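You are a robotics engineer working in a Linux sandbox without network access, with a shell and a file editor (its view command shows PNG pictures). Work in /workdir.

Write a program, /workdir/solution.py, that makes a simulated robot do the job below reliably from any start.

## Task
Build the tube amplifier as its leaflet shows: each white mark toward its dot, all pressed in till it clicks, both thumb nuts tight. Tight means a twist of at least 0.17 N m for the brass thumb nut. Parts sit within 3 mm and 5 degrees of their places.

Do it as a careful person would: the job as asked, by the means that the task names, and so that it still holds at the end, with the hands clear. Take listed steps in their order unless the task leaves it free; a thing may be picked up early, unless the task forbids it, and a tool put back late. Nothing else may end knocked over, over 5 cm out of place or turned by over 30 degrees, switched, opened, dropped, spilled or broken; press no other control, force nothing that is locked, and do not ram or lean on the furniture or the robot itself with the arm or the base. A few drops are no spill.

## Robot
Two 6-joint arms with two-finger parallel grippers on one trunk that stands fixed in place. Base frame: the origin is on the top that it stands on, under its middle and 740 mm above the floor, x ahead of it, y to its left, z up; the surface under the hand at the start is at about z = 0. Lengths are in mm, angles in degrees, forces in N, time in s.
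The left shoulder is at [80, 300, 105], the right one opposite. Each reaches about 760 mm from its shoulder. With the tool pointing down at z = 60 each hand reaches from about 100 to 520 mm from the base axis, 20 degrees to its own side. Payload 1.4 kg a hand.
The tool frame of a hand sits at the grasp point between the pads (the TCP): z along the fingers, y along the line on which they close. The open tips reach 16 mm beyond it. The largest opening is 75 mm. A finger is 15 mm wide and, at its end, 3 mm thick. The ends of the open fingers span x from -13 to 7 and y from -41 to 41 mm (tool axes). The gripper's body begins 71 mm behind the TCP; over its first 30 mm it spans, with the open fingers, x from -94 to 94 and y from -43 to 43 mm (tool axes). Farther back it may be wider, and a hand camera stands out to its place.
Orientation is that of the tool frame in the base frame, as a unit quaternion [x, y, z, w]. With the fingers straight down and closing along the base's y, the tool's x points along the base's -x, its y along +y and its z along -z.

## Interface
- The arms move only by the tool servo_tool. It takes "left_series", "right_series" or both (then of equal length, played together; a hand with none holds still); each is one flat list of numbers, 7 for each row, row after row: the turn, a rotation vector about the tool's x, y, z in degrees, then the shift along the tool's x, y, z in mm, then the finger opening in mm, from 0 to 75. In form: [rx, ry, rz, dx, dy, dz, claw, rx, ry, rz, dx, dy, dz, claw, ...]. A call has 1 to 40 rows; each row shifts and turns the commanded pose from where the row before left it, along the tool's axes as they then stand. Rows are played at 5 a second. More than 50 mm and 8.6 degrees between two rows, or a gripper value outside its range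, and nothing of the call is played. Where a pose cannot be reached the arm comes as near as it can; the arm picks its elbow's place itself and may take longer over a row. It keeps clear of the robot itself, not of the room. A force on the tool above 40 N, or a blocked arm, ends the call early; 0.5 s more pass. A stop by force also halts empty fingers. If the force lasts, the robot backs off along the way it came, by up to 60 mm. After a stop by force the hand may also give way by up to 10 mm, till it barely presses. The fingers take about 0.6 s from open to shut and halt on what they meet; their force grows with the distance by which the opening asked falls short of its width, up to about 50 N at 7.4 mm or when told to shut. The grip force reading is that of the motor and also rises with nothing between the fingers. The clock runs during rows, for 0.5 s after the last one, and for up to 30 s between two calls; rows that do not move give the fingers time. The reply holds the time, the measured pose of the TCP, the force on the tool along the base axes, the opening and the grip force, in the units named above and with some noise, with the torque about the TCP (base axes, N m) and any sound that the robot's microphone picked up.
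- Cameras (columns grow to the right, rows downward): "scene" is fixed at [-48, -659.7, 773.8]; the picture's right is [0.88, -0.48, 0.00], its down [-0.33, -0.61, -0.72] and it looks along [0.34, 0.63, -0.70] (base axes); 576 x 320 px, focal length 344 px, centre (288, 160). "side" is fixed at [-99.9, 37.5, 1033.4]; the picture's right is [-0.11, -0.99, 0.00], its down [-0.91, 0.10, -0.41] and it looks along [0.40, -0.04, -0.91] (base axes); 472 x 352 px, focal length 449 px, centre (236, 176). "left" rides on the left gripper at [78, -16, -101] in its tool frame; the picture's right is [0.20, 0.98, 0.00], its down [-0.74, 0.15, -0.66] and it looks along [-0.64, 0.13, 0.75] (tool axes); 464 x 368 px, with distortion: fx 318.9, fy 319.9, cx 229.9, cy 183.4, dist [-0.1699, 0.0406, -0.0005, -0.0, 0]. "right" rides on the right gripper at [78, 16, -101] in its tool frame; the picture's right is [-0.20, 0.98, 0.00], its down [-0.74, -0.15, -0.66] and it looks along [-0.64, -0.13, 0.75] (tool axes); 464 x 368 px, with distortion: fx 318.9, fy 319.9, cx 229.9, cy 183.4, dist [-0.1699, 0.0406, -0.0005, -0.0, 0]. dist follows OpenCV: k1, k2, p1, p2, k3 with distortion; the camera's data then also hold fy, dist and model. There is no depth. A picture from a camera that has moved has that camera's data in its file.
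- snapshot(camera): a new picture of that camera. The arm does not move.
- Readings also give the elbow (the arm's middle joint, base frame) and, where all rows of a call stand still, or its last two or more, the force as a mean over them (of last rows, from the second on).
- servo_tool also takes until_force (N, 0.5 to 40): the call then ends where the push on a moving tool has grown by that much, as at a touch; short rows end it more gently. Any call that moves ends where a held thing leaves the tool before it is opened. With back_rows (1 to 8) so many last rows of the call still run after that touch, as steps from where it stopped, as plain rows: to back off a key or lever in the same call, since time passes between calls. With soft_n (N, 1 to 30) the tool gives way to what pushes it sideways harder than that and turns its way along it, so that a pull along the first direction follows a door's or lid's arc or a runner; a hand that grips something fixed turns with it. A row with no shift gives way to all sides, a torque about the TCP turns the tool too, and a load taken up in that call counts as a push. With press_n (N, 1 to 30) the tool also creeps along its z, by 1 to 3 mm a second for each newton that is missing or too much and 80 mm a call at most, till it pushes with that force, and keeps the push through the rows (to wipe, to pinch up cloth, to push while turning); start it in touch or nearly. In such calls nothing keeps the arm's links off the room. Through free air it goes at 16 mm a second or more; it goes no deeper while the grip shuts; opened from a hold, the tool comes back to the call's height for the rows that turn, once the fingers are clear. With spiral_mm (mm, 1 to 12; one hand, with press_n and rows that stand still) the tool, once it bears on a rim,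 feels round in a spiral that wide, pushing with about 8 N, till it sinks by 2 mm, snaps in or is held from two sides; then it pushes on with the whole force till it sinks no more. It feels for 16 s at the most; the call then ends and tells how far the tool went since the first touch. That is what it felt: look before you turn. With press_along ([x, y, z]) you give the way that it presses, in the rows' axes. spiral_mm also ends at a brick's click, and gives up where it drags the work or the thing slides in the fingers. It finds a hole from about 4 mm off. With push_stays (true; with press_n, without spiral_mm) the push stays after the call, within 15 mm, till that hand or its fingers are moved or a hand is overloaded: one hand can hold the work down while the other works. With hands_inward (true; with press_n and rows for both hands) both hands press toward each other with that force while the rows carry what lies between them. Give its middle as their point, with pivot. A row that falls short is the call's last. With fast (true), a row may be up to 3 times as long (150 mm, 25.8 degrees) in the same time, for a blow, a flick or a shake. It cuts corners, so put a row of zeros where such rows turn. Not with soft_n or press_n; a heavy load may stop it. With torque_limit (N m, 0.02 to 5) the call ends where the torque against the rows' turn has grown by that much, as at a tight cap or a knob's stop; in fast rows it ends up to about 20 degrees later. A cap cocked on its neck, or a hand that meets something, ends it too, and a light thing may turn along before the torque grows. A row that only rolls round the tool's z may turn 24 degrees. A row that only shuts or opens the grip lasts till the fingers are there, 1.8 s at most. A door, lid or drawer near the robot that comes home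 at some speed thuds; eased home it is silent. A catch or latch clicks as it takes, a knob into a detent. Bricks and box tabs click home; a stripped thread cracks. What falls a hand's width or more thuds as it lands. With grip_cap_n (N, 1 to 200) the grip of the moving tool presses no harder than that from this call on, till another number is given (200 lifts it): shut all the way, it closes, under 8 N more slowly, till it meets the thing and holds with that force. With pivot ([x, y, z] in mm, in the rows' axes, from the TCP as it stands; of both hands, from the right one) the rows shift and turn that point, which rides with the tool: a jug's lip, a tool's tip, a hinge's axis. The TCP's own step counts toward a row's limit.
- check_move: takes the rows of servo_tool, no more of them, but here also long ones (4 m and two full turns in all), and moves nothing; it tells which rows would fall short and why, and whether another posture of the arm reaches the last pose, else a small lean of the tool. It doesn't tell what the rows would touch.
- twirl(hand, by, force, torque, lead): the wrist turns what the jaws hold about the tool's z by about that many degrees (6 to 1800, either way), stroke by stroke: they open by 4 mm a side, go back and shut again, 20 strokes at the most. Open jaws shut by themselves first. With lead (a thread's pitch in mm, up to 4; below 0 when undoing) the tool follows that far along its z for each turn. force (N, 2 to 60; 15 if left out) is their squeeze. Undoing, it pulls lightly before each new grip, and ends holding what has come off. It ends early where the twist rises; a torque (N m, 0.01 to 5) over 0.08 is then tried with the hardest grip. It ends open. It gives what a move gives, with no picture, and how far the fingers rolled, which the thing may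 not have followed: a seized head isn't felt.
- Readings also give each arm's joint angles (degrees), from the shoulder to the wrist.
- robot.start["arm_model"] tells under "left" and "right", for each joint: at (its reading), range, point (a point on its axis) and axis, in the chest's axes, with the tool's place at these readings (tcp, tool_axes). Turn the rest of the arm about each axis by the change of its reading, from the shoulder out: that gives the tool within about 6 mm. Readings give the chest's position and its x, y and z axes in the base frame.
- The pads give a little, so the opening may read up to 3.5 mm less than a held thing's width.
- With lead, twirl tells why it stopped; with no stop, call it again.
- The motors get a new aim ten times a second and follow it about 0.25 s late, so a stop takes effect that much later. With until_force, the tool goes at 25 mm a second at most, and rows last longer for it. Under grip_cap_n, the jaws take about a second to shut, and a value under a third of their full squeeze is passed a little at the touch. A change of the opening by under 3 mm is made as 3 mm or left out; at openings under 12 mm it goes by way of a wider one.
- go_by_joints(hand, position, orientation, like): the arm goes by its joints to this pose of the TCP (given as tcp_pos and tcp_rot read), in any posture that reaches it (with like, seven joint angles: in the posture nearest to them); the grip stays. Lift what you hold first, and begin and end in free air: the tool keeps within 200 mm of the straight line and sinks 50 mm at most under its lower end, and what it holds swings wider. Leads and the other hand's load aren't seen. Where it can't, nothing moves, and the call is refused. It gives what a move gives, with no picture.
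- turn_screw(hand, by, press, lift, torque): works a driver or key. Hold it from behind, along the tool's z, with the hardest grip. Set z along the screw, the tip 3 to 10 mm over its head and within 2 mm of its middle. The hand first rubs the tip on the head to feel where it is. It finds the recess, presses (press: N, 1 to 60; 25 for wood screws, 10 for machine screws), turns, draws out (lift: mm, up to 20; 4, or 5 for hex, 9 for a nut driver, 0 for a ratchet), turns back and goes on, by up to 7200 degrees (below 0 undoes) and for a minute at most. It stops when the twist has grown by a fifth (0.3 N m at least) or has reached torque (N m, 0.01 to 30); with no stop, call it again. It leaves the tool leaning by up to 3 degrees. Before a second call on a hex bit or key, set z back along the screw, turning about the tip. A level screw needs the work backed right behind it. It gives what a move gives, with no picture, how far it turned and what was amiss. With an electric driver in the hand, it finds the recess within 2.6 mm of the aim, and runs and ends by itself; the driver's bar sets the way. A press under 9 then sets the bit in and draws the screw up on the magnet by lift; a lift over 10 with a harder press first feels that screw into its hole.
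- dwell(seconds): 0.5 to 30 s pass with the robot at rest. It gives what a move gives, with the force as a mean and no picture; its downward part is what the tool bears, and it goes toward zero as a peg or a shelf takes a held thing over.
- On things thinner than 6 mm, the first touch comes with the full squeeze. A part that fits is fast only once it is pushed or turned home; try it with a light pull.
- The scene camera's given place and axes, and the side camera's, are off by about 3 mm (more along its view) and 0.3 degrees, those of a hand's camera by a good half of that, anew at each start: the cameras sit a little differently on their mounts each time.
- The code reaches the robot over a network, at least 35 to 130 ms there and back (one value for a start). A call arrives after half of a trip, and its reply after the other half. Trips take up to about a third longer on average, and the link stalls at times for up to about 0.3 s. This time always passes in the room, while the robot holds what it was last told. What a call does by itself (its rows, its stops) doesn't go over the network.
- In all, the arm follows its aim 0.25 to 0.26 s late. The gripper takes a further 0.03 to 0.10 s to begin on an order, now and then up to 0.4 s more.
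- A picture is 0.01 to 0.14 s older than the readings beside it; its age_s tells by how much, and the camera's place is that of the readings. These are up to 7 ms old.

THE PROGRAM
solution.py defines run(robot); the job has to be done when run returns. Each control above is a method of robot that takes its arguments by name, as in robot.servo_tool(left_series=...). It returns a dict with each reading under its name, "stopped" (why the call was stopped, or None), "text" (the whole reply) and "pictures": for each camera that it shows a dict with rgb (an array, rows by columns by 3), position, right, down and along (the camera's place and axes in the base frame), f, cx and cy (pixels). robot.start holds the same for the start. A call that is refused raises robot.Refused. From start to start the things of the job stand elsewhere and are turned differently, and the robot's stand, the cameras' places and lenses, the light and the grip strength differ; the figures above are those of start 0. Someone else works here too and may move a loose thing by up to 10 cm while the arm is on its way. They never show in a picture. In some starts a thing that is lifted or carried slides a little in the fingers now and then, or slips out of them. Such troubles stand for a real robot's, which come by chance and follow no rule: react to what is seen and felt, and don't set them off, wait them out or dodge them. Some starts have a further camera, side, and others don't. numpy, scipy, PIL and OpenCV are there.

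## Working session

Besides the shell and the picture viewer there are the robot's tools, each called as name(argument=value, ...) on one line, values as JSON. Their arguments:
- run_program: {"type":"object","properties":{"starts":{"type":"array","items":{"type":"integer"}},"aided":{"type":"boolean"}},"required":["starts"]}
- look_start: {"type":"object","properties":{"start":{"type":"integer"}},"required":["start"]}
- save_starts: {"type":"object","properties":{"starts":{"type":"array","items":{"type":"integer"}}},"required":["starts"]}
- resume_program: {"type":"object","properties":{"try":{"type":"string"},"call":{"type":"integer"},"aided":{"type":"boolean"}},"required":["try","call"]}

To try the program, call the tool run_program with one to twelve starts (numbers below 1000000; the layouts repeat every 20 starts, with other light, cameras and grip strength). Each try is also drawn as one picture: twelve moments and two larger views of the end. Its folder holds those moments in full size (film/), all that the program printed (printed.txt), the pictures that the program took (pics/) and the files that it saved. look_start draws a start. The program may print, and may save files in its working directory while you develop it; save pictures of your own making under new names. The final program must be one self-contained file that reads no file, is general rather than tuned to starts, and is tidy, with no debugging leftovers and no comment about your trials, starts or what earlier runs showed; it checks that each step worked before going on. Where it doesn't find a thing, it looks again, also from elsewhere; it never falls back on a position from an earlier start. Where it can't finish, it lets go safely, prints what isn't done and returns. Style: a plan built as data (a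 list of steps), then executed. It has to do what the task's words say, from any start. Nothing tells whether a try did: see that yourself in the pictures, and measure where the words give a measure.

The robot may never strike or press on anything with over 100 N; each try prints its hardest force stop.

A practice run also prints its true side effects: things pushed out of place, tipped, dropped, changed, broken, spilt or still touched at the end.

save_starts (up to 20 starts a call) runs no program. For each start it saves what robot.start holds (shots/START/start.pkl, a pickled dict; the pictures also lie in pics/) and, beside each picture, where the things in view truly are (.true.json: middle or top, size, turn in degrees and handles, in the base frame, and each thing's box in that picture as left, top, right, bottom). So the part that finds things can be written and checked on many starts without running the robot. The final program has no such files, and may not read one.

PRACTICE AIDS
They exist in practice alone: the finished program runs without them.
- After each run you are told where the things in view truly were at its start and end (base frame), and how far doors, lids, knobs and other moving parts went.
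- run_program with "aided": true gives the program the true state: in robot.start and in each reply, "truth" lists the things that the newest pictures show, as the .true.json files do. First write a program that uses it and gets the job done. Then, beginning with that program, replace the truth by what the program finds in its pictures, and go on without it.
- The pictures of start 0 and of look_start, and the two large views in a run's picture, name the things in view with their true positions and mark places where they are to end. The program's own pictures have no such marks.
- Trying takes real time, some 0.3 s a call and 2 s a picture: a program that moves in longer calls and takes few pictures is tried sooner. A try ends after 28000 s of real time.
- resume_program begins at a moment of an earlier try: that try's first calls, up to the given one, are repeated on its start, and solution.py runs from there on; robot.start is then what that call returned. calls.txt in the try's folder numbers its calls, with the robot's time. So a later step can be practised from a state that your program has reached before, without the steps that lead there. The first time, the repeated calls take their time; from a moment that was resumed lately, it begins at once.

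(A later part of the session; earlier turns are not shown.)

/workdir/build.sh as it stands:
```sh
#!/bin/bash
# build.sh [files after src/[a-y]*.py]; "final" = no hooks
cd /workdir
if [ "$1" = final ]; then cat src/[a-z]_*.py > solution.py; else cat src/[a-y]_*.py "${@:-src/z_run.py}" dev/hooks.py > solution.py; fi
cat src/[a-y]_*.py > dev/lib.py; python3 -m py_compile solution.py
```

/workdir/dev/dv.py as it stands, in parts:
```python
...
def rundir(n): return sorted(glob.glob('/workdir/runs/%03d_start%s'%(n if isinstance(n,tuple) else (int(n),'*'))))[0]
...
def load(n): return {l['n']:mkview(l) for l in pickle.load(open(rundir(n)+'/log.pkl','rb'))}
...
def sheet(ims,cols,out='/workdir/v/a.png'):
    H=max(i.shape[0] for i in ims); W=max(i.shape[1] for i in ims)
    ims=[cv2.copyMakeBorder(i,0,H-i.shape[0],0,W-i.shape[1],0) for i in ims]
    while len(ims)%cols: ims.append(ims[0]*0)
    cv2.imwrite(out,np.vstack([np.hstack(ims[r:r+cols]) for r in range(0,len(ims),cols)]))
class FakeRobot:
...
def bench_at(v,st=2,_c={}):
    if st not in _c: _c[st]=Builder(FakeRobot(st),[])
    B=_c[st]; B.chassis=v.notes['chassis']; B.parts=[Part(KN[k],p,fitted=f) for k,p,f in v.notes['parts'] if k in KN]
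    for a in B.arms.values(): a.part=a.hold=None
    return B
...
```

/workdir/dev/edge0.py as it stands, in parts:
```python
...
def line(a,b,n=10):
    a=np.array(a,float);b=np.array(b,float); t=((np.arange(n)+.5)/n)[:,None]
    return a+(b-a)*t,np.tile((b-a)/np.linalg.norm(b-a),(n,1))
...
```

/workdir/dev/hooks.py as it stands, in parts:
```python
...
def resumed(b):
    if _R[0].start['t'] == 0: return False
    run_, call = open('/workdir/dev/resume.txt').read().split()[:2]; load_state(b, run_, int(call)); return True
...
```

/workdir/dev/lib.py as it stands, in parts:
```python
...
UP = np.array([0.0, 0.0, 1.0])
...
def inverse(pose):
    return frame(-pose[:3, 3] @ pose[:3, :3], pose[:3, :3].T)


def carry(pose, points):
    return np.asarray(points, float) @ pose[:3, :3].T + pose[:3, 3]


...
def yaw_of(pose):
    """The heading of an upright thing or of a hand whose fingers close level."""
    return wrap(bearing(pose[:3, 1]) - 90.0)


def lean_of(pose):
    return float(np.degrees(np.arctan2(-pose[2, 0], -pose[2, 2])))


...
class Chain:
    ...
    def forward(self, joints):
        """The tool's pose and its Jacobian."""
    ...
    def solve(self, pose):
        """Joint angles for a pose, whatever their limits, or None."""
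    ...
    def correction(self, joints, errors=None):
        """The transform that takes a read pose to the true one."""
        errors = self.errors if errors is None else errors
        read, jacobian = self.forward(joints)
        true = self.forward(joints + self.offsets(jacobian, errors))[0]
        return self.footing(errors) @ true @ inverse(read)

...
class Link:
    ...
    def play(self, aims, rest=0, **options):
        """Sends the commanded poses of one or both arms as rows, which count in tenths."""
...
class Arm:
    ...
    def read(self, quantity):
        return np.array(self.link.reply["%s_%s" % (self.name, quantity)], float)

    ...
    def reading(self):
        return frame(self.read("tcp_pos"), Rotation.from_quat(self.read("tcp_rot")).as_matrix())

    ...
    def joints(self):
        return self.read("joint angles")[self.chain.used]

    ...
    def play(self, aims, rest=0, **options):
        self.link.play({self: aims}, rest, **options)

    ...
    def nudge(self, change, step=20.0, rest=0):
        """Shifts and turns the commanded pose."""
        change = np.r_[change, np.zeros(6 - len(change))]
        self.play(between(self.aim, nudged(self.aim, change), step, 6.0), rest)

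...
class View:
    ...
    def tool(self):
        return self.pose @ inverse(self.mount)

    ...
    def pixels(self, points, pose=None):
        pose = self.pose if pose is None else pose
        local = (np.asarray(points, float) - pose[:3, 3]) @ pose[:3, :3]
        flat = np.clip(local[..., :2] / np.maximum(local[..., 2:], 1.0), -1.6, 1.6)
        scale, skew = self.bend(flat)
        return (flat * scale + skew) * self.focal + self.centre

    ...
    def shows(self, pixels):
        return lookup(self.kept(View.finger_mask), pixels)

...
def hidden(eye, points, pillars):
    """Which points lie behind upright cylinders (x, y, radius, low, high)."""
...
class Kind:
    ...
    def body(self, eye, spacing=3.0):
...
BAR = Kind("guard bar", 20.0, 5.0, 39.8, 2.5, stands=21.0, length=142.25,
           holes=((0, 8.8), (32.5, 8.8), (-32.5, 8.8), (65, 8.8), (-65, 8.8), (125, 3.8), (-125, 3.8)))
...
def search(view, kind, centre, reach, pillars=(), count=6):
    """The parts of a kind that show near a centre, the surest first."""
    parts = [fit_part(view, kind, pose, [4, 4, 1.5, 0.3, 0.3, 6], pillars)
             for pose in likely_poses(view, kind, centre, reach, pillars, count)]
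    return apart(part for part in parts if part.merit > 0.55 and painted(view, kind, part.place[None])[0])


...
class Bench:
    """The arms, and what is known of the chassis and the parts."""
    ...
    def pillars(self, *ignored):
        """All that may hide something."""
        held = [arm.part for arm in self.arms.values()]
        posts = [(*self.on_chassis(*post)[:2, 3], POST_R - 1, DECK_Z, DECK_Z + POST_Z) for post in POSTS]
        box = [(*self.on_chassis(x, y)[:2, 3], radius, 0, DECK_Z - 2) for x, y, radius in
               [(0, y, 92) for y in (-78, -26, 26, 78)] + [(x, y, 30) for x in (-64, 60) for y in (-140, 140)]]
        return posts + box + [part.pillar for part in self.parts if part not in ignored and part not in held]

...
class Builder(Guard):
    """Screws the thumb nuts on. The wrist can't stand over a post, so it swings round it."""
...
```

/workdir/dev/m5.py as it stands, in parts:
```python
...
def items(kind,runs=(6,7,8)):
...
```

resume_program(try="032_start3", call=187, aided=true)

```text
start 3: the program ran to its end; ended at 308 s after 9 calls; force stops 0; side effects: tube cap0 is still touched; tube chassis is still touched; picture: runs/036_start3/film.png
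truly, at the start (base frame, mm): amplifier chassis middle [349.0, -38.0, 97.0], turned -89.0 degrees; guard bar middle [197.0, -39.0, 24.0], turned -89.0 degrees; output transformer middle [411.0, 341.0, 47.0], turned -72.0 degrees; can capacitor middle [411.0, 266.0, 49.0], turned -86.0 degrees; red-based power tube middle [412.0, 191.0, 58.0], turned -100.0 degrees; control knob middle [256.0, 339.0, 20.0], turned -114.0 degrees; output transformer middle [417.0, -340.0, 47.0], turned -67.0 degrees; can capacitor middle [418.0, -415.0, 49.0], turned -81.0 degrees; red-based power tube middle [416.0, -265.0, 58.0], turned -95.0 degrees; control knob middle [263.0, -417.0, 20.0], turned -109.0 degrees; black-based rectifier tube middle [341.0, -266.0, 64.0], turned -62.0 degrees; small tube middle [337.0, 190.0, 37.0], turned -76.0 degrees; tube shield middle [256.0, 264.0, 36.0], turned -90.0 degrees; small tube middle [336.0, 265.0, 37.0], turned -104.0 degrees; tube shield middle [262.0, -342.0, 36.0], turned -118.0 degrees; small tube middle [342.0, -341.0, 37.0], turned -71.0 degrees
truly, at the end (base frame, mm): amplifier chassis middle [349.0, -38.0, 97.0], turned -89.0 degrees; guard bar middle [197.0, -39.0, 24.0], turned -89.0 degrees; output transformer middle [410.0, 78.0, 96.0], turned -89.0 degrees; can capacitor middle [359.0, 44.0, 133.0], turned -92.0 degrees; red-based power tube middle [412.0, 191.0, 58.0], turned -100.0 degrees; control knob middle [255.0, 339.0, 20.0], turned -114.0 degrees; output transformer middle [412.0, -152.0, 96.0], turned -90.0 degrees; can capacitor middle [412.0, -77.0, 98.0], turned -90.0 degrees; red-based power tube middle [416.0, -265.0, 58.0], turned -95.0 degrees; control knob middle [263.0, -417.0, 20.0],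 turned -109.0 degrees; black-based rectifier tube middle [341.0, -266.0, 64.0], turned -62.0 degrees; small tube middle [337.0, 190.0, 37.0], turned -76.0 degrees; tube shield middle [256.0, 264.0, 36.0], turned -90.0 degrees; small tube middle [336.0, 265.0, 37.0], turned -104.0 degrees; tube shield middle [262.0, -342.0, 36.0], turned -118.0 degrees; small tube middle [342.0, -341.0, 37.0], turned -71.0 degrees
t: 299.4
left_tcp_pos: [411.0, -32.4, 163.7]
left_tcp_rot: [-0.084, 0.975, -0.059, 0.199]
left_contact_force: [-3.1, 2.1, -3.4]
left_wrist_torque: [-0.21, -0.23, 0.0]
left_opening: 33.1
left_finger_force: 59.1
left_joint angles: [43.7, 39.9, 0.0, 42.0, 77.5, 102.5, 51.4]
left_elbow: [197.0, 169.0, 308.0]
right_tcp_pos: [261.2, -301.9, 208.3]
right_tcp_rot: [-0.019, 0.988, -0.011, 0.151]
right_contact_force: [0.2, 0.0, -0.1]
right_wrist_torque: [-0.02, -0.01, -0.02]
right_opening: 47.2
right_finger_force: 0.1
right_joint angles: [0.8, -18.3, 0.0, 99.9, 80.9, 91.2, -1.7]
right_elbow: [-3.1, -301.0, 355.9]
left joints allow a turn about the tool's z of: [30.0, -60.0]
chest position: [0.0, 0.0, 105.0]
chest axes: [[1.0, 0.0, 0.0], [0.0, 1.0, 0.0], [0.0, 0.0, 1.0]]
[ 43.6  32.9  54.2  76.6 102.5  51.4] [-0.1 -0.6  0.4 -0.4 -0.3 -0.1] [ 1.5 -2.4  0.6] [ 0.2 -0.1  0.4]
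[ 43.5  26.7  64.2  73.2 102.6  51.4] [-0.1 -0.6 -0.1 -0.3 -0.4 -0.2] [ 0.3 -2.3 -0.2] [ 0.1 -0.1  0.3]
[ 43.5  21.3  72.   70.7 102.6  51.4] [-0.2 -0.7 -0.  -0.1 -0.5 -0.3] [ 2.3 -1.6 -0.3] [0.3 0.  0.6]
[ 43.5  16.1  78.5  65.1 102.2  51.5] [-0.3 -0.7  0.3  3.7 -0.1 -0.5] [ 2.9 -4.1  0.3] [ 1.6  0.4 -0.3]
[ 43.6  11.7  84.   59.5 101.7  51.7] [-0.5 -1.2  0.9  8.2  0.4 -0.8] [ 4.6 -8.  -0.1] [ 1.6  0.7 -0.6]
[ 43.7   6.7  89.   55.6 100.4  51.9] [-0.7 -0.9  1.3 11.3  1.6 -1.1] [ 6.3 -8.3 -0.1] [ 2.   1.2 -1.5]
```

```bash
cd /workdir; ls runs/036_start3/pics; ./p <<'E'
fs=sorted(glob.glob('/workdir/runs/036_start3/pics/*s*e*.png'))[-2:]
ims=[cv2.resize(cv2.imread(f),None,fx=1.6,fy=1.6,interpolation=cv2.INTER_CUBIC) for f in fs]; print(fs); sheet(ims,2)
E
```

```text
217_left.json
217_left.png
219_scene.json
219_scene.png
220_side.json
220_side.png
['/workdir/runs/036_start3/pics/219_scene.png', '/workdir/runs/036_start3/pics/220_side.png']
```

View /workdir/v/a.png

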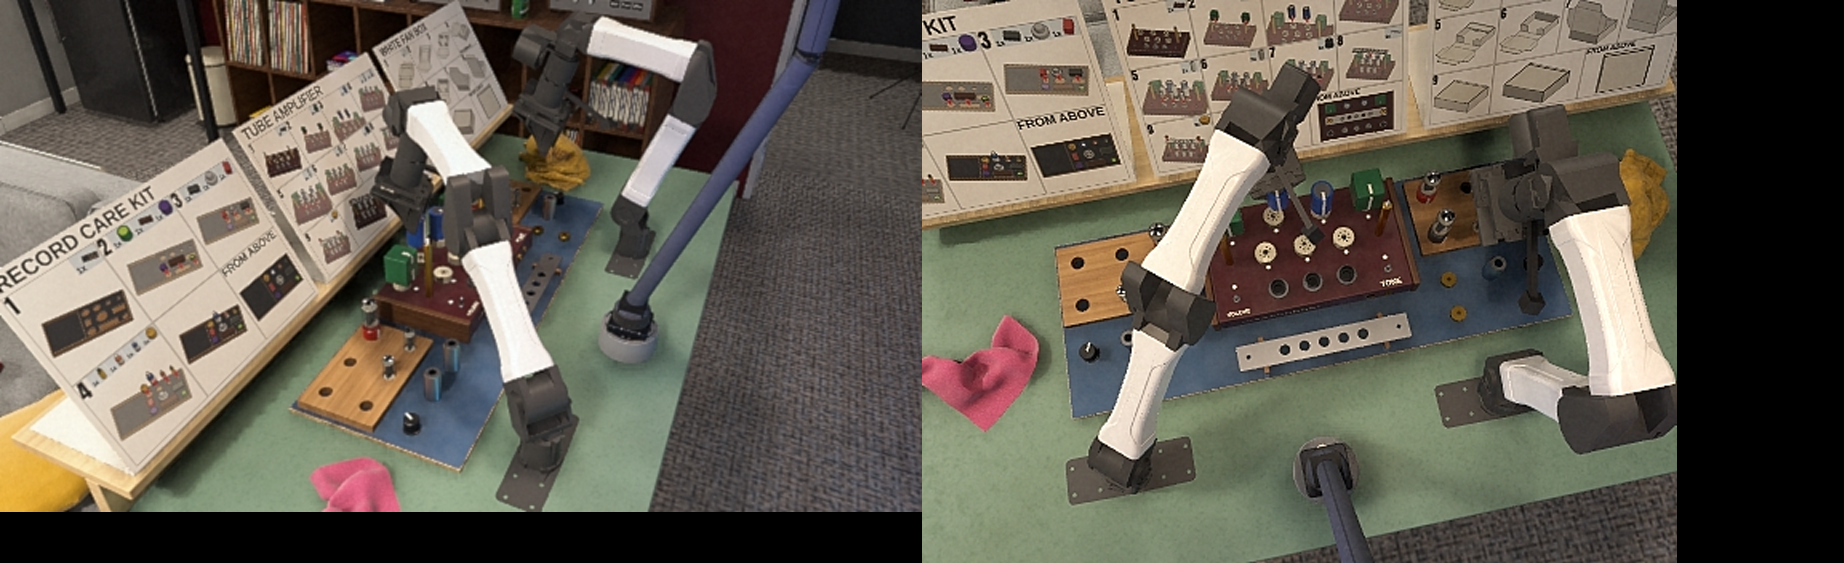

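```bash
cd /workdir; cat > dev/y7.py <<'E'
def run(robot):
    b = Builder(robot, []); resumed(b); arm = b.arms['left']; c = arm.chain
    def go(j, rest=2):
        j0 = c.solve(arm.aim); n = int(np.abs(j - j0).max() / 3) + 1
        arm.play([c.forward(j0 + (j - j0) * (i + 1) / n)[0] for i in range(n)], rest)
    arm.nudge(UP * 20)
    for j in ([10, 10, 60, 60, 90, 0], [10, 30, 40, 70, 90, 0], [43, 30, 40, 70, 90, 0], [43, 30, 40, 70, 102, 51], [43, 30, 40, 70, 102, 20], [43, 30, 40, 70, 90, 51], [43, 30, 40, 70, 102, 75], [43, 0, 70, 70, 102, 51], [10, -15, 95, 70, 90, 0], [10, -15, 95, 70, 88, -43]):
        j = np.array(j, float); go(j); out = []
        for a in (76, 80, 84, 87):
            j[3] = a
            try: go(j, 3)
            except Stopped as e: out.append(str(e)[:60])
            out.append(round(float(arm.joints[3]), 1))
        print(j, out, arm.reading[:3, 3]); j[3] = 70; go(j)
E
./build.sh dev/y7.py
```

```text
(no output)
```

resume_program(try="032_start3", call=187, aided=true)

```text
start 3: the program ran to its end; ended at 416 s after 61 calls; force stops 0; side effects: tube cap0 is still touched; picture: runs/037_start3/film.png
truly, at the start (base frame, mm): amplifier chassis middle [349.0, -38.0, 97.0], turned -89.0 degrees; guard bar middle [197.0, -39.0, 24.0], turned -89.0 degrees; output transformer middle [411.0, 341.0, 47.0], turned -72.0 degrees; can capacitor middle [411.0, 266.0, 49.0], turned -86.0 degrees; red-based power tube middle [412.0, 191.0, 58.0], turned -100.0 degrees; control knob middle [256.0, 339.0, 20.0], turned -114.0 degrees; output transformer middle [417.0, -340.0, 47.0], turned -67.0 degrees; can capacitor middle [418.0, -415.0, 49.0], turned -81.0 degrees; red-based power tube middle [416.0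, -265.0, 58.0], turned -95.0 degrees; control knob middle [263.0, -417.0, 20.0], turned -109.0 degrees; black-based rectifier tube middle [341.0, -266.0, 64.0], turned -62.0 degrees; small tube middle [337.0, 190.0, 37.0], turned -76.0 degrees; tube shield middle [256.0, 264.0, 36.0], turned -90.0 degrees; small tube middle [336.0, 265.0, 37.0], turned -104.0 degrees; tube shield middle [262.0, -342.0, 36.0], turned -118.0 degrees; small tube middle [342.0, -341.0, 37.0], turned -71.0 degrees
truly, at the end (base frame, mm): amplifier chassis middle [349.0, -38.0, 97.0], turned -89.0 degrees; guard bar middle [197.0, -39.0, 24.0], turned -89.0 degrees; output transformer middle [410.0, 78.0, 96.0], turned -89.0 degrees; can capacitor middle [338.0, 282.0, 193.0], turned -152.0 degrees; red-based power tube middle [412.0, 191.0, 58.0], turned -100.0 degrees; control knob middle [256.0, 339.0, 20.0], turned -114.0 degrees; output transformer middle [412.0, -152.0, 96.0], turned -90.0 degrees; can capacitor middle [412.0, -77.0, 98.0], turned -90.0 degrees; red-based power tube middle [416.0, -265.0, 58.0], turned -95.0 degrees; control knob middle [263.0, -417.0, 20.0], turned -109.0 degrees; black-based rectifier tube middle [341.0, -266.0, 64.0], turned -62.0 degrees; small tube middle [337.0, 190.0, 37.0], turned -76.0 degrees; tube shield middle [256.0, 264.0, 36.0], turned -90.0 degrees; small tube middle [336.0, 265.0, 37.0], turned -104.0 degrees; tube shield middle [262.0, -342.0, 36.0], turned -118.0 degrees; small tube middle [342.0, -341.0, 37.0], turned -71.0 degrees
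[10. 10. 60. 87. 90.  0.] [75.7, 80.2, 81.8, 82.1] [404.  239.9 269.8]
[10. 30. 40. 87. 90.  0.] [75.8, 76.2, 76.7, 76.8] [509.1 221.1 244.8]
[43. 30. 40. 87. 90.  0.] [75.6, 78.2, 78.4, 78.5] [388.9  -6.5 243.7]
[ 43.  30.  40.  87. 102.  51.] [75.8, 78.9, 79.3, 79.4] [398.3 -14.2 248.7]
[ 43.  30.  40.  87. 102.  20.] [76.0, 78.9, 79.1, 79.2] [402.6   7.5 245.7]
[43. 30. 40. 87. 90. 51.] [75.8, 77.9, 78.4, 78.4] [378.1 -43.8 254. ]
[ 43.  30.  40.  87. 102.  75.] [75.9, 79.0, 79.1, 79.3] [405.1 -32.1 254.8]
[ 43.   0.  70.  87. 102.  51.] [75.9, 79.9, 84.2, 84.4] [287.4  89.5 275.7]
[ 10. -15.  95.  87.  90.   0.] [75.9, 79.8, 83.9, 85.4] [257.4 265.4 217.2]
[ 10. -15.  95.  87.  88. -43.] [75.8, 79.8, 83.7, 85.4] [272.6 286.7 218.2]
```

```bash
cd /workdir
./p <<'E'
import re
for st in (0,1,3,4,5,6,7,8):
    L=open(rundir((32,st))+'/out.txt').read().split('\n'); cur=None; tries=[]; 
    for l in L:
        m=re.match(r'\[(\d+)\] (\w+ [\w ]+?) (left|right) [\d.]+ yaw(.*)',l)
        if m: cur=m.group(2)+' '+m.group(3)+m.group(4); tries=[]
        if '  press 10' in l: tries.append(l.split()[0]+re.search(r'10 (\[.*?\])',l).group(1).replace('  ',' ')[:17])
        if 'RESULT' in l and len(tries)>1: print(st,cur,*tries)
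E
```

```text
0 right small tube right 0 -10 lean 22 [371][ 0.6 0. 12.8 -0. [389][ 0.1 -0.6 1.4 0.
0 middle small tube left 0 0 lean 22 [465][-4.  3.8 10.3 1. [481][-0.6 0.2 -0.6 -0
0 middle shield left 0 0 lean 22 [580][-1.3 2.1 10.9 0. [601][-0.5 0.4 -1.1 0.
0 right shield right 0 -10 lean 22 [651][-1.4 -0.7 11.8 - [669][-0.1 -0.3 -0.1 0
1 left shield left 10 20 lean 22 [484][-2.4 1.3 10.6 0. [503][-0.7 0.2 -0.6 0.
1 middle shield left 0 0 lean 22 [538][-3.3 1.3 16.8 2. [559][-1.4 0.1 -2.3 -0
1 right knob right -30 -10 lean 26 [642][-0.6 1.3 13.6 0. [660][-1. -0.9 1.1 -0.
3 left capacitor left 14 10 lean 14 [207][10.9 -2.6 10.5 0 [231][-0.4 -1.7 2.9 0.
4 left small tube left 1 11 lean 22 [381][-4.1 4.3 11.5 0. [400][-1. -0.2 0.6 -0.
4 left shield left 11 21 lean 22 [472][-3.4 1.7 18.3 1. [491][-0.6 0.2 0.4 -0.
5 left capacitor left 11 9 lean 22 [213][-4.3 1.6 12.1 0. [230][-2.2 -0.4 5.3 -0
5 right small tube right -1 -11 lean 22 [395][-0.8 -1.2 12.6 0 [411][-0.3 0.7 12.6 0. [425][-1.  1.3 12.6 0. [446][-0.5 -0.4 1.9 0.
5 left shield left -1 19 lean 22 [568][-1. -0.6 10.7 -0 [587][-0.6 -0.1 0.1 -0
6 middle shield left 30 0 lean 22 [542][-2.3 2.5 10.3 0. [558][-1.4 0. -1.8 -0.
8 left capacitor left 3 0 lean 18 [210][-1. -0.5 6.6 0.2 [233][-1.1 -0.4 5.8 0.
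```

```bash
cd /workdir; ./p <<'E'
from scipy.optimize import minimize
def errs(st,h): 
    f=sorted(glob.glob(rundir((32,st))+'/state/*.pkl'))[0]; return pickle.load(open(f,'rb'))['arms'][h]['errors']
D=[d for d in pk(35,'cm') if 'another' not in d[2]]; B=Bench(FakeRobot(0)); c=B.arms['right'].chain; c.errors=errs(0,'right')
bad=np.array(['body' in t for _,_,t in D])
def seg(P,a,b):
    d=b-a; t=np.clip(((P-a)*d).sum(-1)/(d*d).sum(-1),0,1); return np.linalg.norm(P-a-t[...,None]*d,axis=-1)
for mode in('read','true'):
    Ps=[];V=[]
    for pose,j,t in D:
        if mode=='true': pose=c.correction(j)@pose; c.guess=j; j2=c.solve(pose); j=j if j2 is None else j2
        c.forward(j); V.append(c.pivots.copy()); Ps.append(pose)
    Ps=np.array(Ps);V=np.array(V)
    pt=lambda p: Ps[:,:3,:3]@p+Ps[:,:3,3]
    viol=lambda x: np.array([x[3]-seg(pt(x[0:3]),V[:,1],V[:,2]),x[6]-seg(pt(np.array([x[4],0,x[5]])),V[:,1],V[:,2])])
    loss=lambda x: np.log1p(np.exp(-np.clip(viol(x).max(0)*np.where(bad,1,-1),-12,50)/1.5)).sum()
    r=minimize(loss,[77,20,-129,69,-40,-65,117],method='Nelder-Mead',options=dict(maxfev=4000)); v=viol(r.x); print(mode,round(r.fun),r.x.round(0),((v.max(0)>0)!=bad).sum(),np.sort(v.max(0)[bad])[:12].round(0))
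for st,ns in((3,(694,700)),(8,(744,750,756))):
    B=Bench(FakeRobot(st))
    for n,h,poses,aim,j,rd,part,where in pk((32,st),'joints'):
        if n in ns:
            a=B.arms[h]; c=a.chain; c.errors=errs(st,h); out=[]
            for pose in(rd,c.correction(j)@rd):
                c.guess=j; c.forward(c.solve(pose)); out.append(seg(carry(pose,[(77,-20*a.side,-129),(-40,0,-65)]),c.pivots[1],c.pivots[2]))
            print(st,n,*out)
E
```

```text
read 128 [  77.   20. -129.   69.  -40.  -65.  117.] 35 [-29. -24. -19. -15. -14.  -9.  -7.  -6.  -6.  -5.  -4.  -4.]
true 203 [  76.   17. -131.   70.  -38.  -58.  114.] 48 [-43. -35. -24. -23. -18. -16. -11. -10. -10. -10. -10. -10.]
3 694 [115.8  120.86] [ 96.42 125.  ]
3 700 [122.02 120.13] [ 99.33 123.5 ]
8 744 [138.43 118.89] [131.37 121.53]
8 750 [139.26 118.28] [131.9  120.89]
8 756 [140.86 118.05] [133.44 120.66]
```

```bash
cd /workdir; ./p <<'E'
D=[d for d in pk(35,'cm') if 'another' not in d[2]]; B=Bench(FakeRobot(0)); c=B.arms['right'].chain
bad=np.array(['body' in t for _,_,t in D]); ok=[]
for pose,j,t in D:
    c.forward(j); line=np.vstack([np.linspace(c.pivots[1]-100*UP,c.pivots[1],4),np.linspace(c.pivots[1],c.pivots[2],14)])
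    d=np.linalg.norm(line[:,None]-carry(pose,[(77,20,-129),(78,0,-101),(0,0,0),(-40,0,-65)]),axis=2).min(0)
    o=(d>[80,80,80,128]).all(); ok.append(o)
    if o and 'body' in t: print(pose[:3,3],round(yaw_of(pose)),round(lean_of(pose)),j,d,t.split('short by')[1][:28])
ok=np.array(ok); print((ok&bad).sum(),(~ok&~bad).sum(),(~bad).sum())
E
```

```text
[ 121.09 -108.83   24.89] 48 41 [ 85.14 -39.88 158.96  26.54 112.89  29.64] [ 92.72  82.21 181.57 170.29]  134.0 mm and 28.0 degrees; 
[  95.3  -157.28   24.44] -14 4 [ 63.41 -24.79 146.44  57.53  93.64  77.44] [177.86 156.09 128.13 131.67]  36.0 mm and 2.0 degrees; no
[ 156.65 -185.53   27.5 ] -42 33 [ 69.56 -16.68 142.64  67.47 120.69 115.06] [200.83 175.9  131.49 131.01]  3.0 mm and 1.0 degrees; no 
[ 105.89 -452.77   28.81] 13 29 [ -88.12  -19.41  142.79   62.52   61.73 -102.31] [165.86 173.26 140.77 140.89]  15.0 mm and 1.0 degrees; no
[ 101.33 -153.77   52.49] -19 -2 [ 55.72 -24.24 140.52  64.26  88.02  74.64] [190.68 166.8  133.67 135.78]  20.0 mm and 2.0 degrees; no
5 118 552
```

```bash
cd /workdir; ./p <<'E'
import re,collections
R=collections.defaultdict(list); S=collections.defaultdict(list)
for st in (0,1,3,4,5,6,7,8):
    cur=None
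    for l in open(rundir((32,st))+'/out.txt'):
        m=re.match(r'\[(\d+)\] \w+ ([\w ]+?) (left|right) [\d.]+ yaw',l)
        if m: cur=m.group(2)
        m=re.match(r'\[\d+\]   home (\d+) (\S+) (\w+) \[(.*)\]',l)
        if m: R[cur].append([float(m.group(2)),m.group(3)=='True',*map(float,m.group(4).split())])
        m=re.match(r'\[\d+\]   held (\d+) (\S+) \[(.*)\]',l)
        if m: S[st].append([int(m.group(1)),float(m.group(2)),*map(float,m.group(3).split())])
np.set_printoptions(precision=2)
for k,r in R.items(): r=np.array(r); print(k,len(r),'merit',np.sort(r[:,0])[:3],'turned',r[:,1].mean().round(2),'mean',r[:,2:].mean(0),'max',abs(r[:,2:]).max(0))
for st,s in S.items(): s=np.array(s); print(st,len(s),np.sort(s[:,1])[:3],abs(s[:,2:]).max(0),[int(r[0]) for r in s if abs(r[2:5]).max()>2.2])
E
```

```text
transformer 16 merit [0.88 0.9  0.91] turned 1.0 mean [ 0.12 -0.08  0.38  0.06 -0.02  0.07] max [0.8 1.9 1.2 0.4 0.3 0.7]
capacitor 16 merit [0.92 0.93 0.93] turned 1.0 mean [-0.64 -0.13  1.54  0.01 -0.05 -0.03] max [1.6 2.2 2.5 0.7 1.1 0.7]
power tube 16 merit [0.74 0.78 0.8 ] turned 0.88 mean [ 0.1   0.01  0.29 -0.06 -0.24 -0.04] max [0.5 0.2 1.2 0.2 0.9 0.9]
rectifier tube 8 merit [0.73 0.76 0.78] turned 0.0 mean [-0.34 -0.24  0.26  0.1   0.02  0.  ] max [0.7 0.5 1.3 0.3 0.5 0. ]
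small tube 24 merit [0.5  0.5  0.59] turned 0.0 mean [-0.1   0.   -0.09 -0.07  0.16  0.  ] max [0.5 0.5 0.7 0.6 0.4 0. ]
shield 24 merit [0.82 0.88 0.88] turned 0.0 mean [ 0.03  0.    0.29 -0.05  0.    0.  ] max [0.5 0.5 1.5 0.3 0.6 0. ]
knob 15 merit [0.74 0.75 0.8 ] turned 0.47 mean [ 0.11  0.11  0.38 -0.01 -0.14 -0.26] max [0.3 0.3 0.7 0.3 0.6 2.3]
0 78 [0.6  0.61 0.64] [1.2 1.2 1.1 1.6 1.6 3.3] []
1 59 [0.74 0.74 0.78] [1.  1.1 1.1 1.4 1.4 2.6] []
3 58 [0.61 0.63 0.63] [1.  0.8 1.5 0.6 1.  0.8] []
4 55 [0.61 0.65 0.69] [0.8 1.  1.2 0.8 1.1 1.6] []
5 61 [0.54 0.57 0.64] [1.9 1.5 1.4 0.9 1.8 1.4] []
6 53 [0.63 0.63 0.65] [0.8 1.1 1.2 1.3 1.5 2.3] []
7 53 [0.57 0.6  0.68] [0.9 0.9 1.4 0.9 1.2 1.3] []
8 57 [0.55 0.69 0.7 ] [1.  1.1 1.3 1.8 1.4 3.5] []
```

```bash
cd /workdir; ./p <<'E'
for st,nm,old in ((3,'knob',(256,339)),(6,'shield',(265,198))):
    V=load((32,st)); print(st,[v.n for v in V.values() if any(nm in t['name'] and np.linalg.norm(np.array(t['centre'][:2])-old)<8 for t in v.truth or [])][-5:])
V=load((32,6)); ims=[big(V[n],1) for n in sorted(V) if 440<n<512 and V[n].hand=='left' and 'held' not in V[n].notes['where'] and V[n].notes['held'] is None][:6]
print([(n,V[n].notes['where']) for n in sorted(V) if 440<n<512 and V[n].hand=='left' and V[n].notes['held'] is None])
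V=load((32,7)); print([(n,V[n].notes['where'],[p[:2,3].round(0).tolist() for k,p,f in V[n].notes['parts'] if 'nut' in k]) for n in sorted(V) if 700<n<760 and V[n].hand=='right' and V[n].notes['held'] is None])
V=load((32,6)); print([p[:2,3].round(0).tolist() for k,p,f in V[max(n for n in V if n<520)].notes['parts'] if 'shield' in k])
sheet(ims,3)
E
```

```text
3 [659, 662, 673, 678, 681]
6 []
[(449, 'is_home<fit'), (451, 'sight_part<pick'), (453, 'sight_part<pick'), (498, 'is_home<fit'), (500, 'sight_part<pick'), (501, 'recover<run'), (505, 'recover<run'), (507, 'look_at<gather'), (509, 'look_at<gather'), (511, 'sight_part<pick')]
[(701, 'pick_bar<fit_bar', [[264.0, -258.0], [204.0, -258.0]]), (704, 'pick_bar<fit_bar', [[264.0, -258.0], [204.0, -258.0]]), (740, 'fit_bar<run', [[264.0, -258.0], [204.0, -258.0]]), (743, 'sight_part<pick', [[264.0, -258.0], [204.0, -258.0]]), (744, 'recover<run', [[264.0, -258.0]]), (748, 'recover<run', [[264.0, -258.0]]), (750, 'look_at<gather', [[264.0, -258.0]]), (752, 'look_at<gather', [[264.0, -258.0]]), (754, 'sight_part<pick', [[264.0, -258.0], [216.0, -323.0]]), (756, 'sight_part<pick', [[264.0, -258.0], [217.0, -323.0]])]
[[296.0, 27.0], [265.0, -333.0], [214.0, 281.0]]
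```

View /workdir/v/a.png

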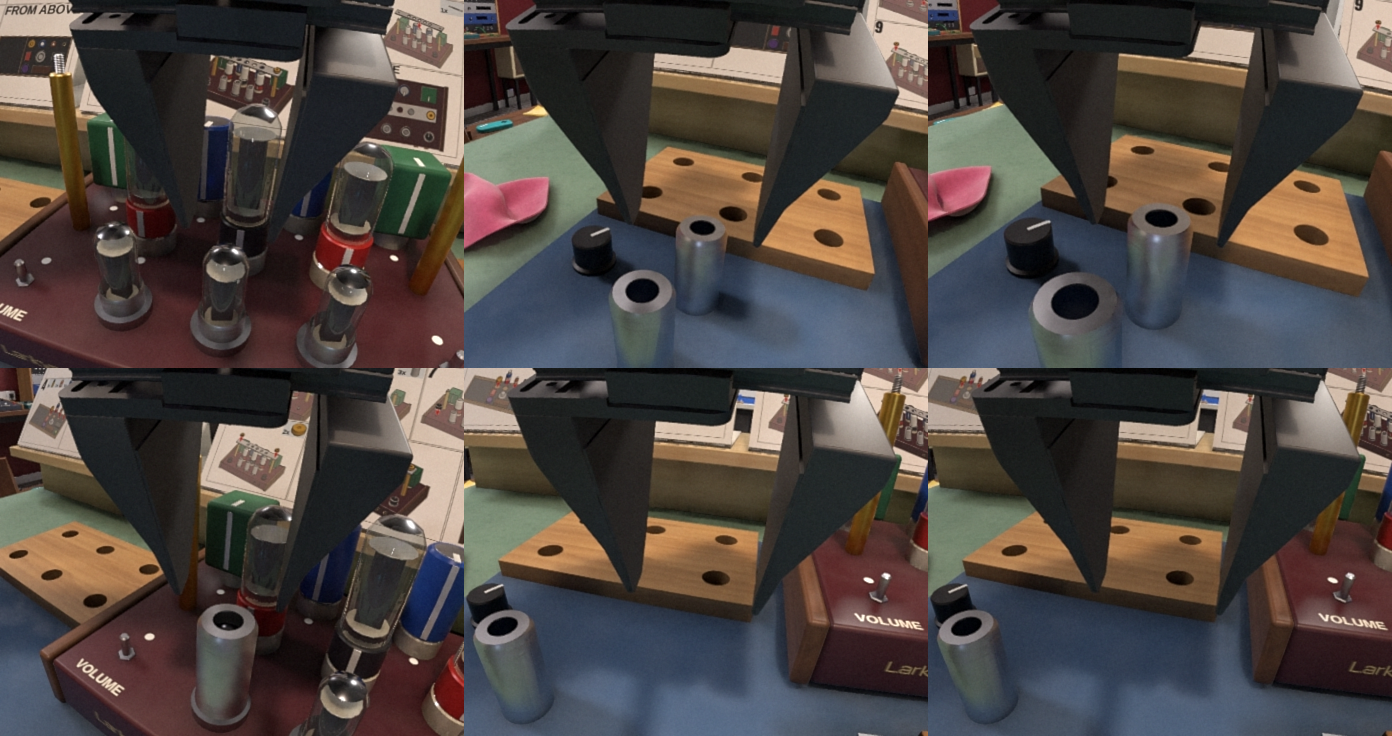

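```bash
cd /workdir; ./p <<'E'
import collections
R=collections.defaultdict(list)
for st in (0,1,3,4,5,6,7,8):
    V=load((32,st)); last=-9
    for n,v in V.items():
        if v.notes['where']!='sight_part<pick': continue
        first=n-last>3; last=n
        if not first: continue
        B=bench_at(v)
        for p in B.parts:
            d=np.linalg.norm((p.place-v.tool[:3,3])[:2])
            if p.fitted or p.kind is BAR or not 45<d<150: continue
            pts=carry(p.pose,p.kind.body(carry(inverse(p.pose),v.eye))[:,:3]); vis=(v.shows(v.pixels(pts))&~hidden(v.eye,pts,B.pillars(p))).mean()
            if vis<0.6: continue
            f=search(v,replace(p.kind,paints=()),p.place,6,B.pillars(p),3); R[p.kind.name].append((round(f[0].merit,2) if f else 0,st,n,round(vis,2)))
for k,r in R.items(): print(k,len(r),sorted(r)[:6])
E
```

```text
capacitor 17 [(0.84, 7, 112, np.float64(1.0)), (0.86, 8, 70, np.float64(1.0)), (0.87, 0, 89, np.float64(1.0)), (0.88, 1, 112, np.float64(0.99)), (0.92, 0, 131, np.float64(0.97)), (0.92, 4, 108, np.float64(1.0))]
rectifier tube 8 [(0.75, 5, 111, np.float64(0.66)), (0.82, 3, 108, np.float64(0.71)), (0.82, 4, 108, np.float64(0.7)), (0.82, 8, 110, np.float64(0.69)), (0.84, 0, 131, np.float64(0.7)), (0.84, 1, 112, np.float64(0.66))]
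power tube 12 [(0.79, 4, 249, np.float64(0.7)), (0.79, 6, 255, np.float64(0.72)), (0.83, 0, 270, np.float64(0.69)), (0.84, 8, 186, np.float64(1.0)), (0.89, 4, 179, np.float64(1.0)), (0.89, 6, 184, np.float64(1.0))]
small tube 28 [(0, 3, 146, np.float64(0.74)), (0, 3, 242, np.float64(0.67)), (0, 5, 241, np.float64(0.71)), (0.69, 8, 280, np.float64(1.0)), (0.69, 8, 320, np.float64(1.0)), (0.71, 0, 270, np.float64(1.0))]
knob 20 [(0.77, 0, 345, np.float64(0.61)), (0.77, 8, 470, np.float64(1.0)), (0.79, 0, 492, np.float64(1.0)), (0.81, 0, 613, np.float64(1.0)), (0.81, 5, 649, np.float64(1.0)), (0.83, 7, 572, np.float64(1.0))]
shield 12 [(0, 3, 395, np.float64(0.6)), (0, 3, 436, np.float64(0.6)), (0, 6, 451, np.float64(1.0)), (0.7, 8, 433, np.float64(0.64)), (0.76, 0, 441, np.float64(0.63)), (0.9, 3, 480, np.float64(1.0))]
thumb nut 10 [(0.78, 6, 570, np.float64(1.0)), (0.78, 7, 572, np.float64(1.0)), (0.8, 4, 553, np.float64(1.0)), (0.83, 4, 564, np.float64(1.0)), (0.83, 8, 575, np.float64(1.0)), (0.85, 0, 613, np.float64(1.0))]
```

```bash
cd /workdir; grep -h "  chassis" runs/032_start*/out.txt | wc -l; grep "  chassis.*None" runs/032_start*/out.txt | cut -c1-80; ./p <<'E'
import re
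A=[]
for st in (0,1,3,4,5,6,7,8):
    for l in open(rundir((32,st))+'/out.txt'):
        m=re.match(r'\[\d+\]   chassis (\d+) \((\d+), (\S+), array\(\[(.*)\]',l)
        if m: A.append([st,int(m.group(1)),int(m.group(2)),float(m.group(3)),*map(float,m.group(4).split(','))])
A=np.array(A); print(np.percentile(A[:,2:4],[0,1,5,50],axis=0)); print(np.percentile(abs(A[:,4:]),[50,95,100],axis=0))
E
sed -n 1,6p runs/032_start0/calls.txt | cut -c1-200; grep -n snap runs/032_start0/calls.txt | grep -v snapshot | head -3 | cut -c1-200; grep -h "^[0-9]* .*heard" runs/032_start*/io.txt | sed 's/.*heard/heard/' | sort | uniq -c | cut -c1-150
```

```text
391
runs/032_start0/out.txt:[128]   chassis 128 None
runs/032_start0/out.txt:[170]   chassis 170 None
runs/032_start0/out.txt:[203]   chassis 203 None
runs/032_start0/out.txt:[235]   chassis 235 None
runs/032_start1/out.txt:[109]   chassis 109 None
runs/032_start1/out.txt:[147]   chassis 147 None
runs/032_start1/out.txt:[179]   chassis 179 None
runs/032_start1/out.txt:[191]   chassis 191 None
runs/032_start1/out.txt:[218]   chassis 218 None
runs/032_start3/out.txt:[105]   chassis 105 None
runs/032_start3/out.txt:[240]   chassis 240 None
runs/032_start4/out.txt:[105]   chassis 105 None
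runs/032_start4/out.txt:[143]   chassis 143 None
runs/032_start4/out.txt:[176]   chassis 176 None
runs/032_start4/out.txt:[208]   chassis 208 None
runs/032_start5/out.txt:[108]   chassis 108 None
runs/032_start5/out.txt:[239]   chassis 239 None
runs/032_start6/out.txt:[106]   chassis 106 None
runs/032_start6/out.txt:[145]   chassis 145 None
runs/032_start6/out.txt:[181]   chassis 181 None
runs/032_start6/out.txt:[216]   chassis 216 None
runs/032_start7/out.txt:[109]   chassis 109 None
runs/032_start7/out.txt:[146]   chassis 146 None
runs/032_start7/out.txt:[182]   chassis 182 None
runs/032_start7/out.txt:[241]   chassis 241 None
runs/032_start8/out.txt:[107]   chassis 107 None
runs/032_start8/out.txt:[148]   chassis 148 None
runs/032_start8/out.txt:[242]   chassis 242 None
[[32.    0.7 ]
 [34.    0.77]
 [41.    0.81]
 [74.    0.87]]
[[0.5 0.5 0.3 0.1 0.1 0.1]
 [1.2 1.5 1.  0.3 0.3 0.2]
 [2.7 2.2 1.7 0.4 0.6 0.4]]
1 2.4 s servo_tool
2 4.9 s servo_tool
3 8.3 s servo_tool
4 8.5 s snapshot
5 10.6 s servo_tool
6 10.8 s snapshot
     98 heard: snap
```

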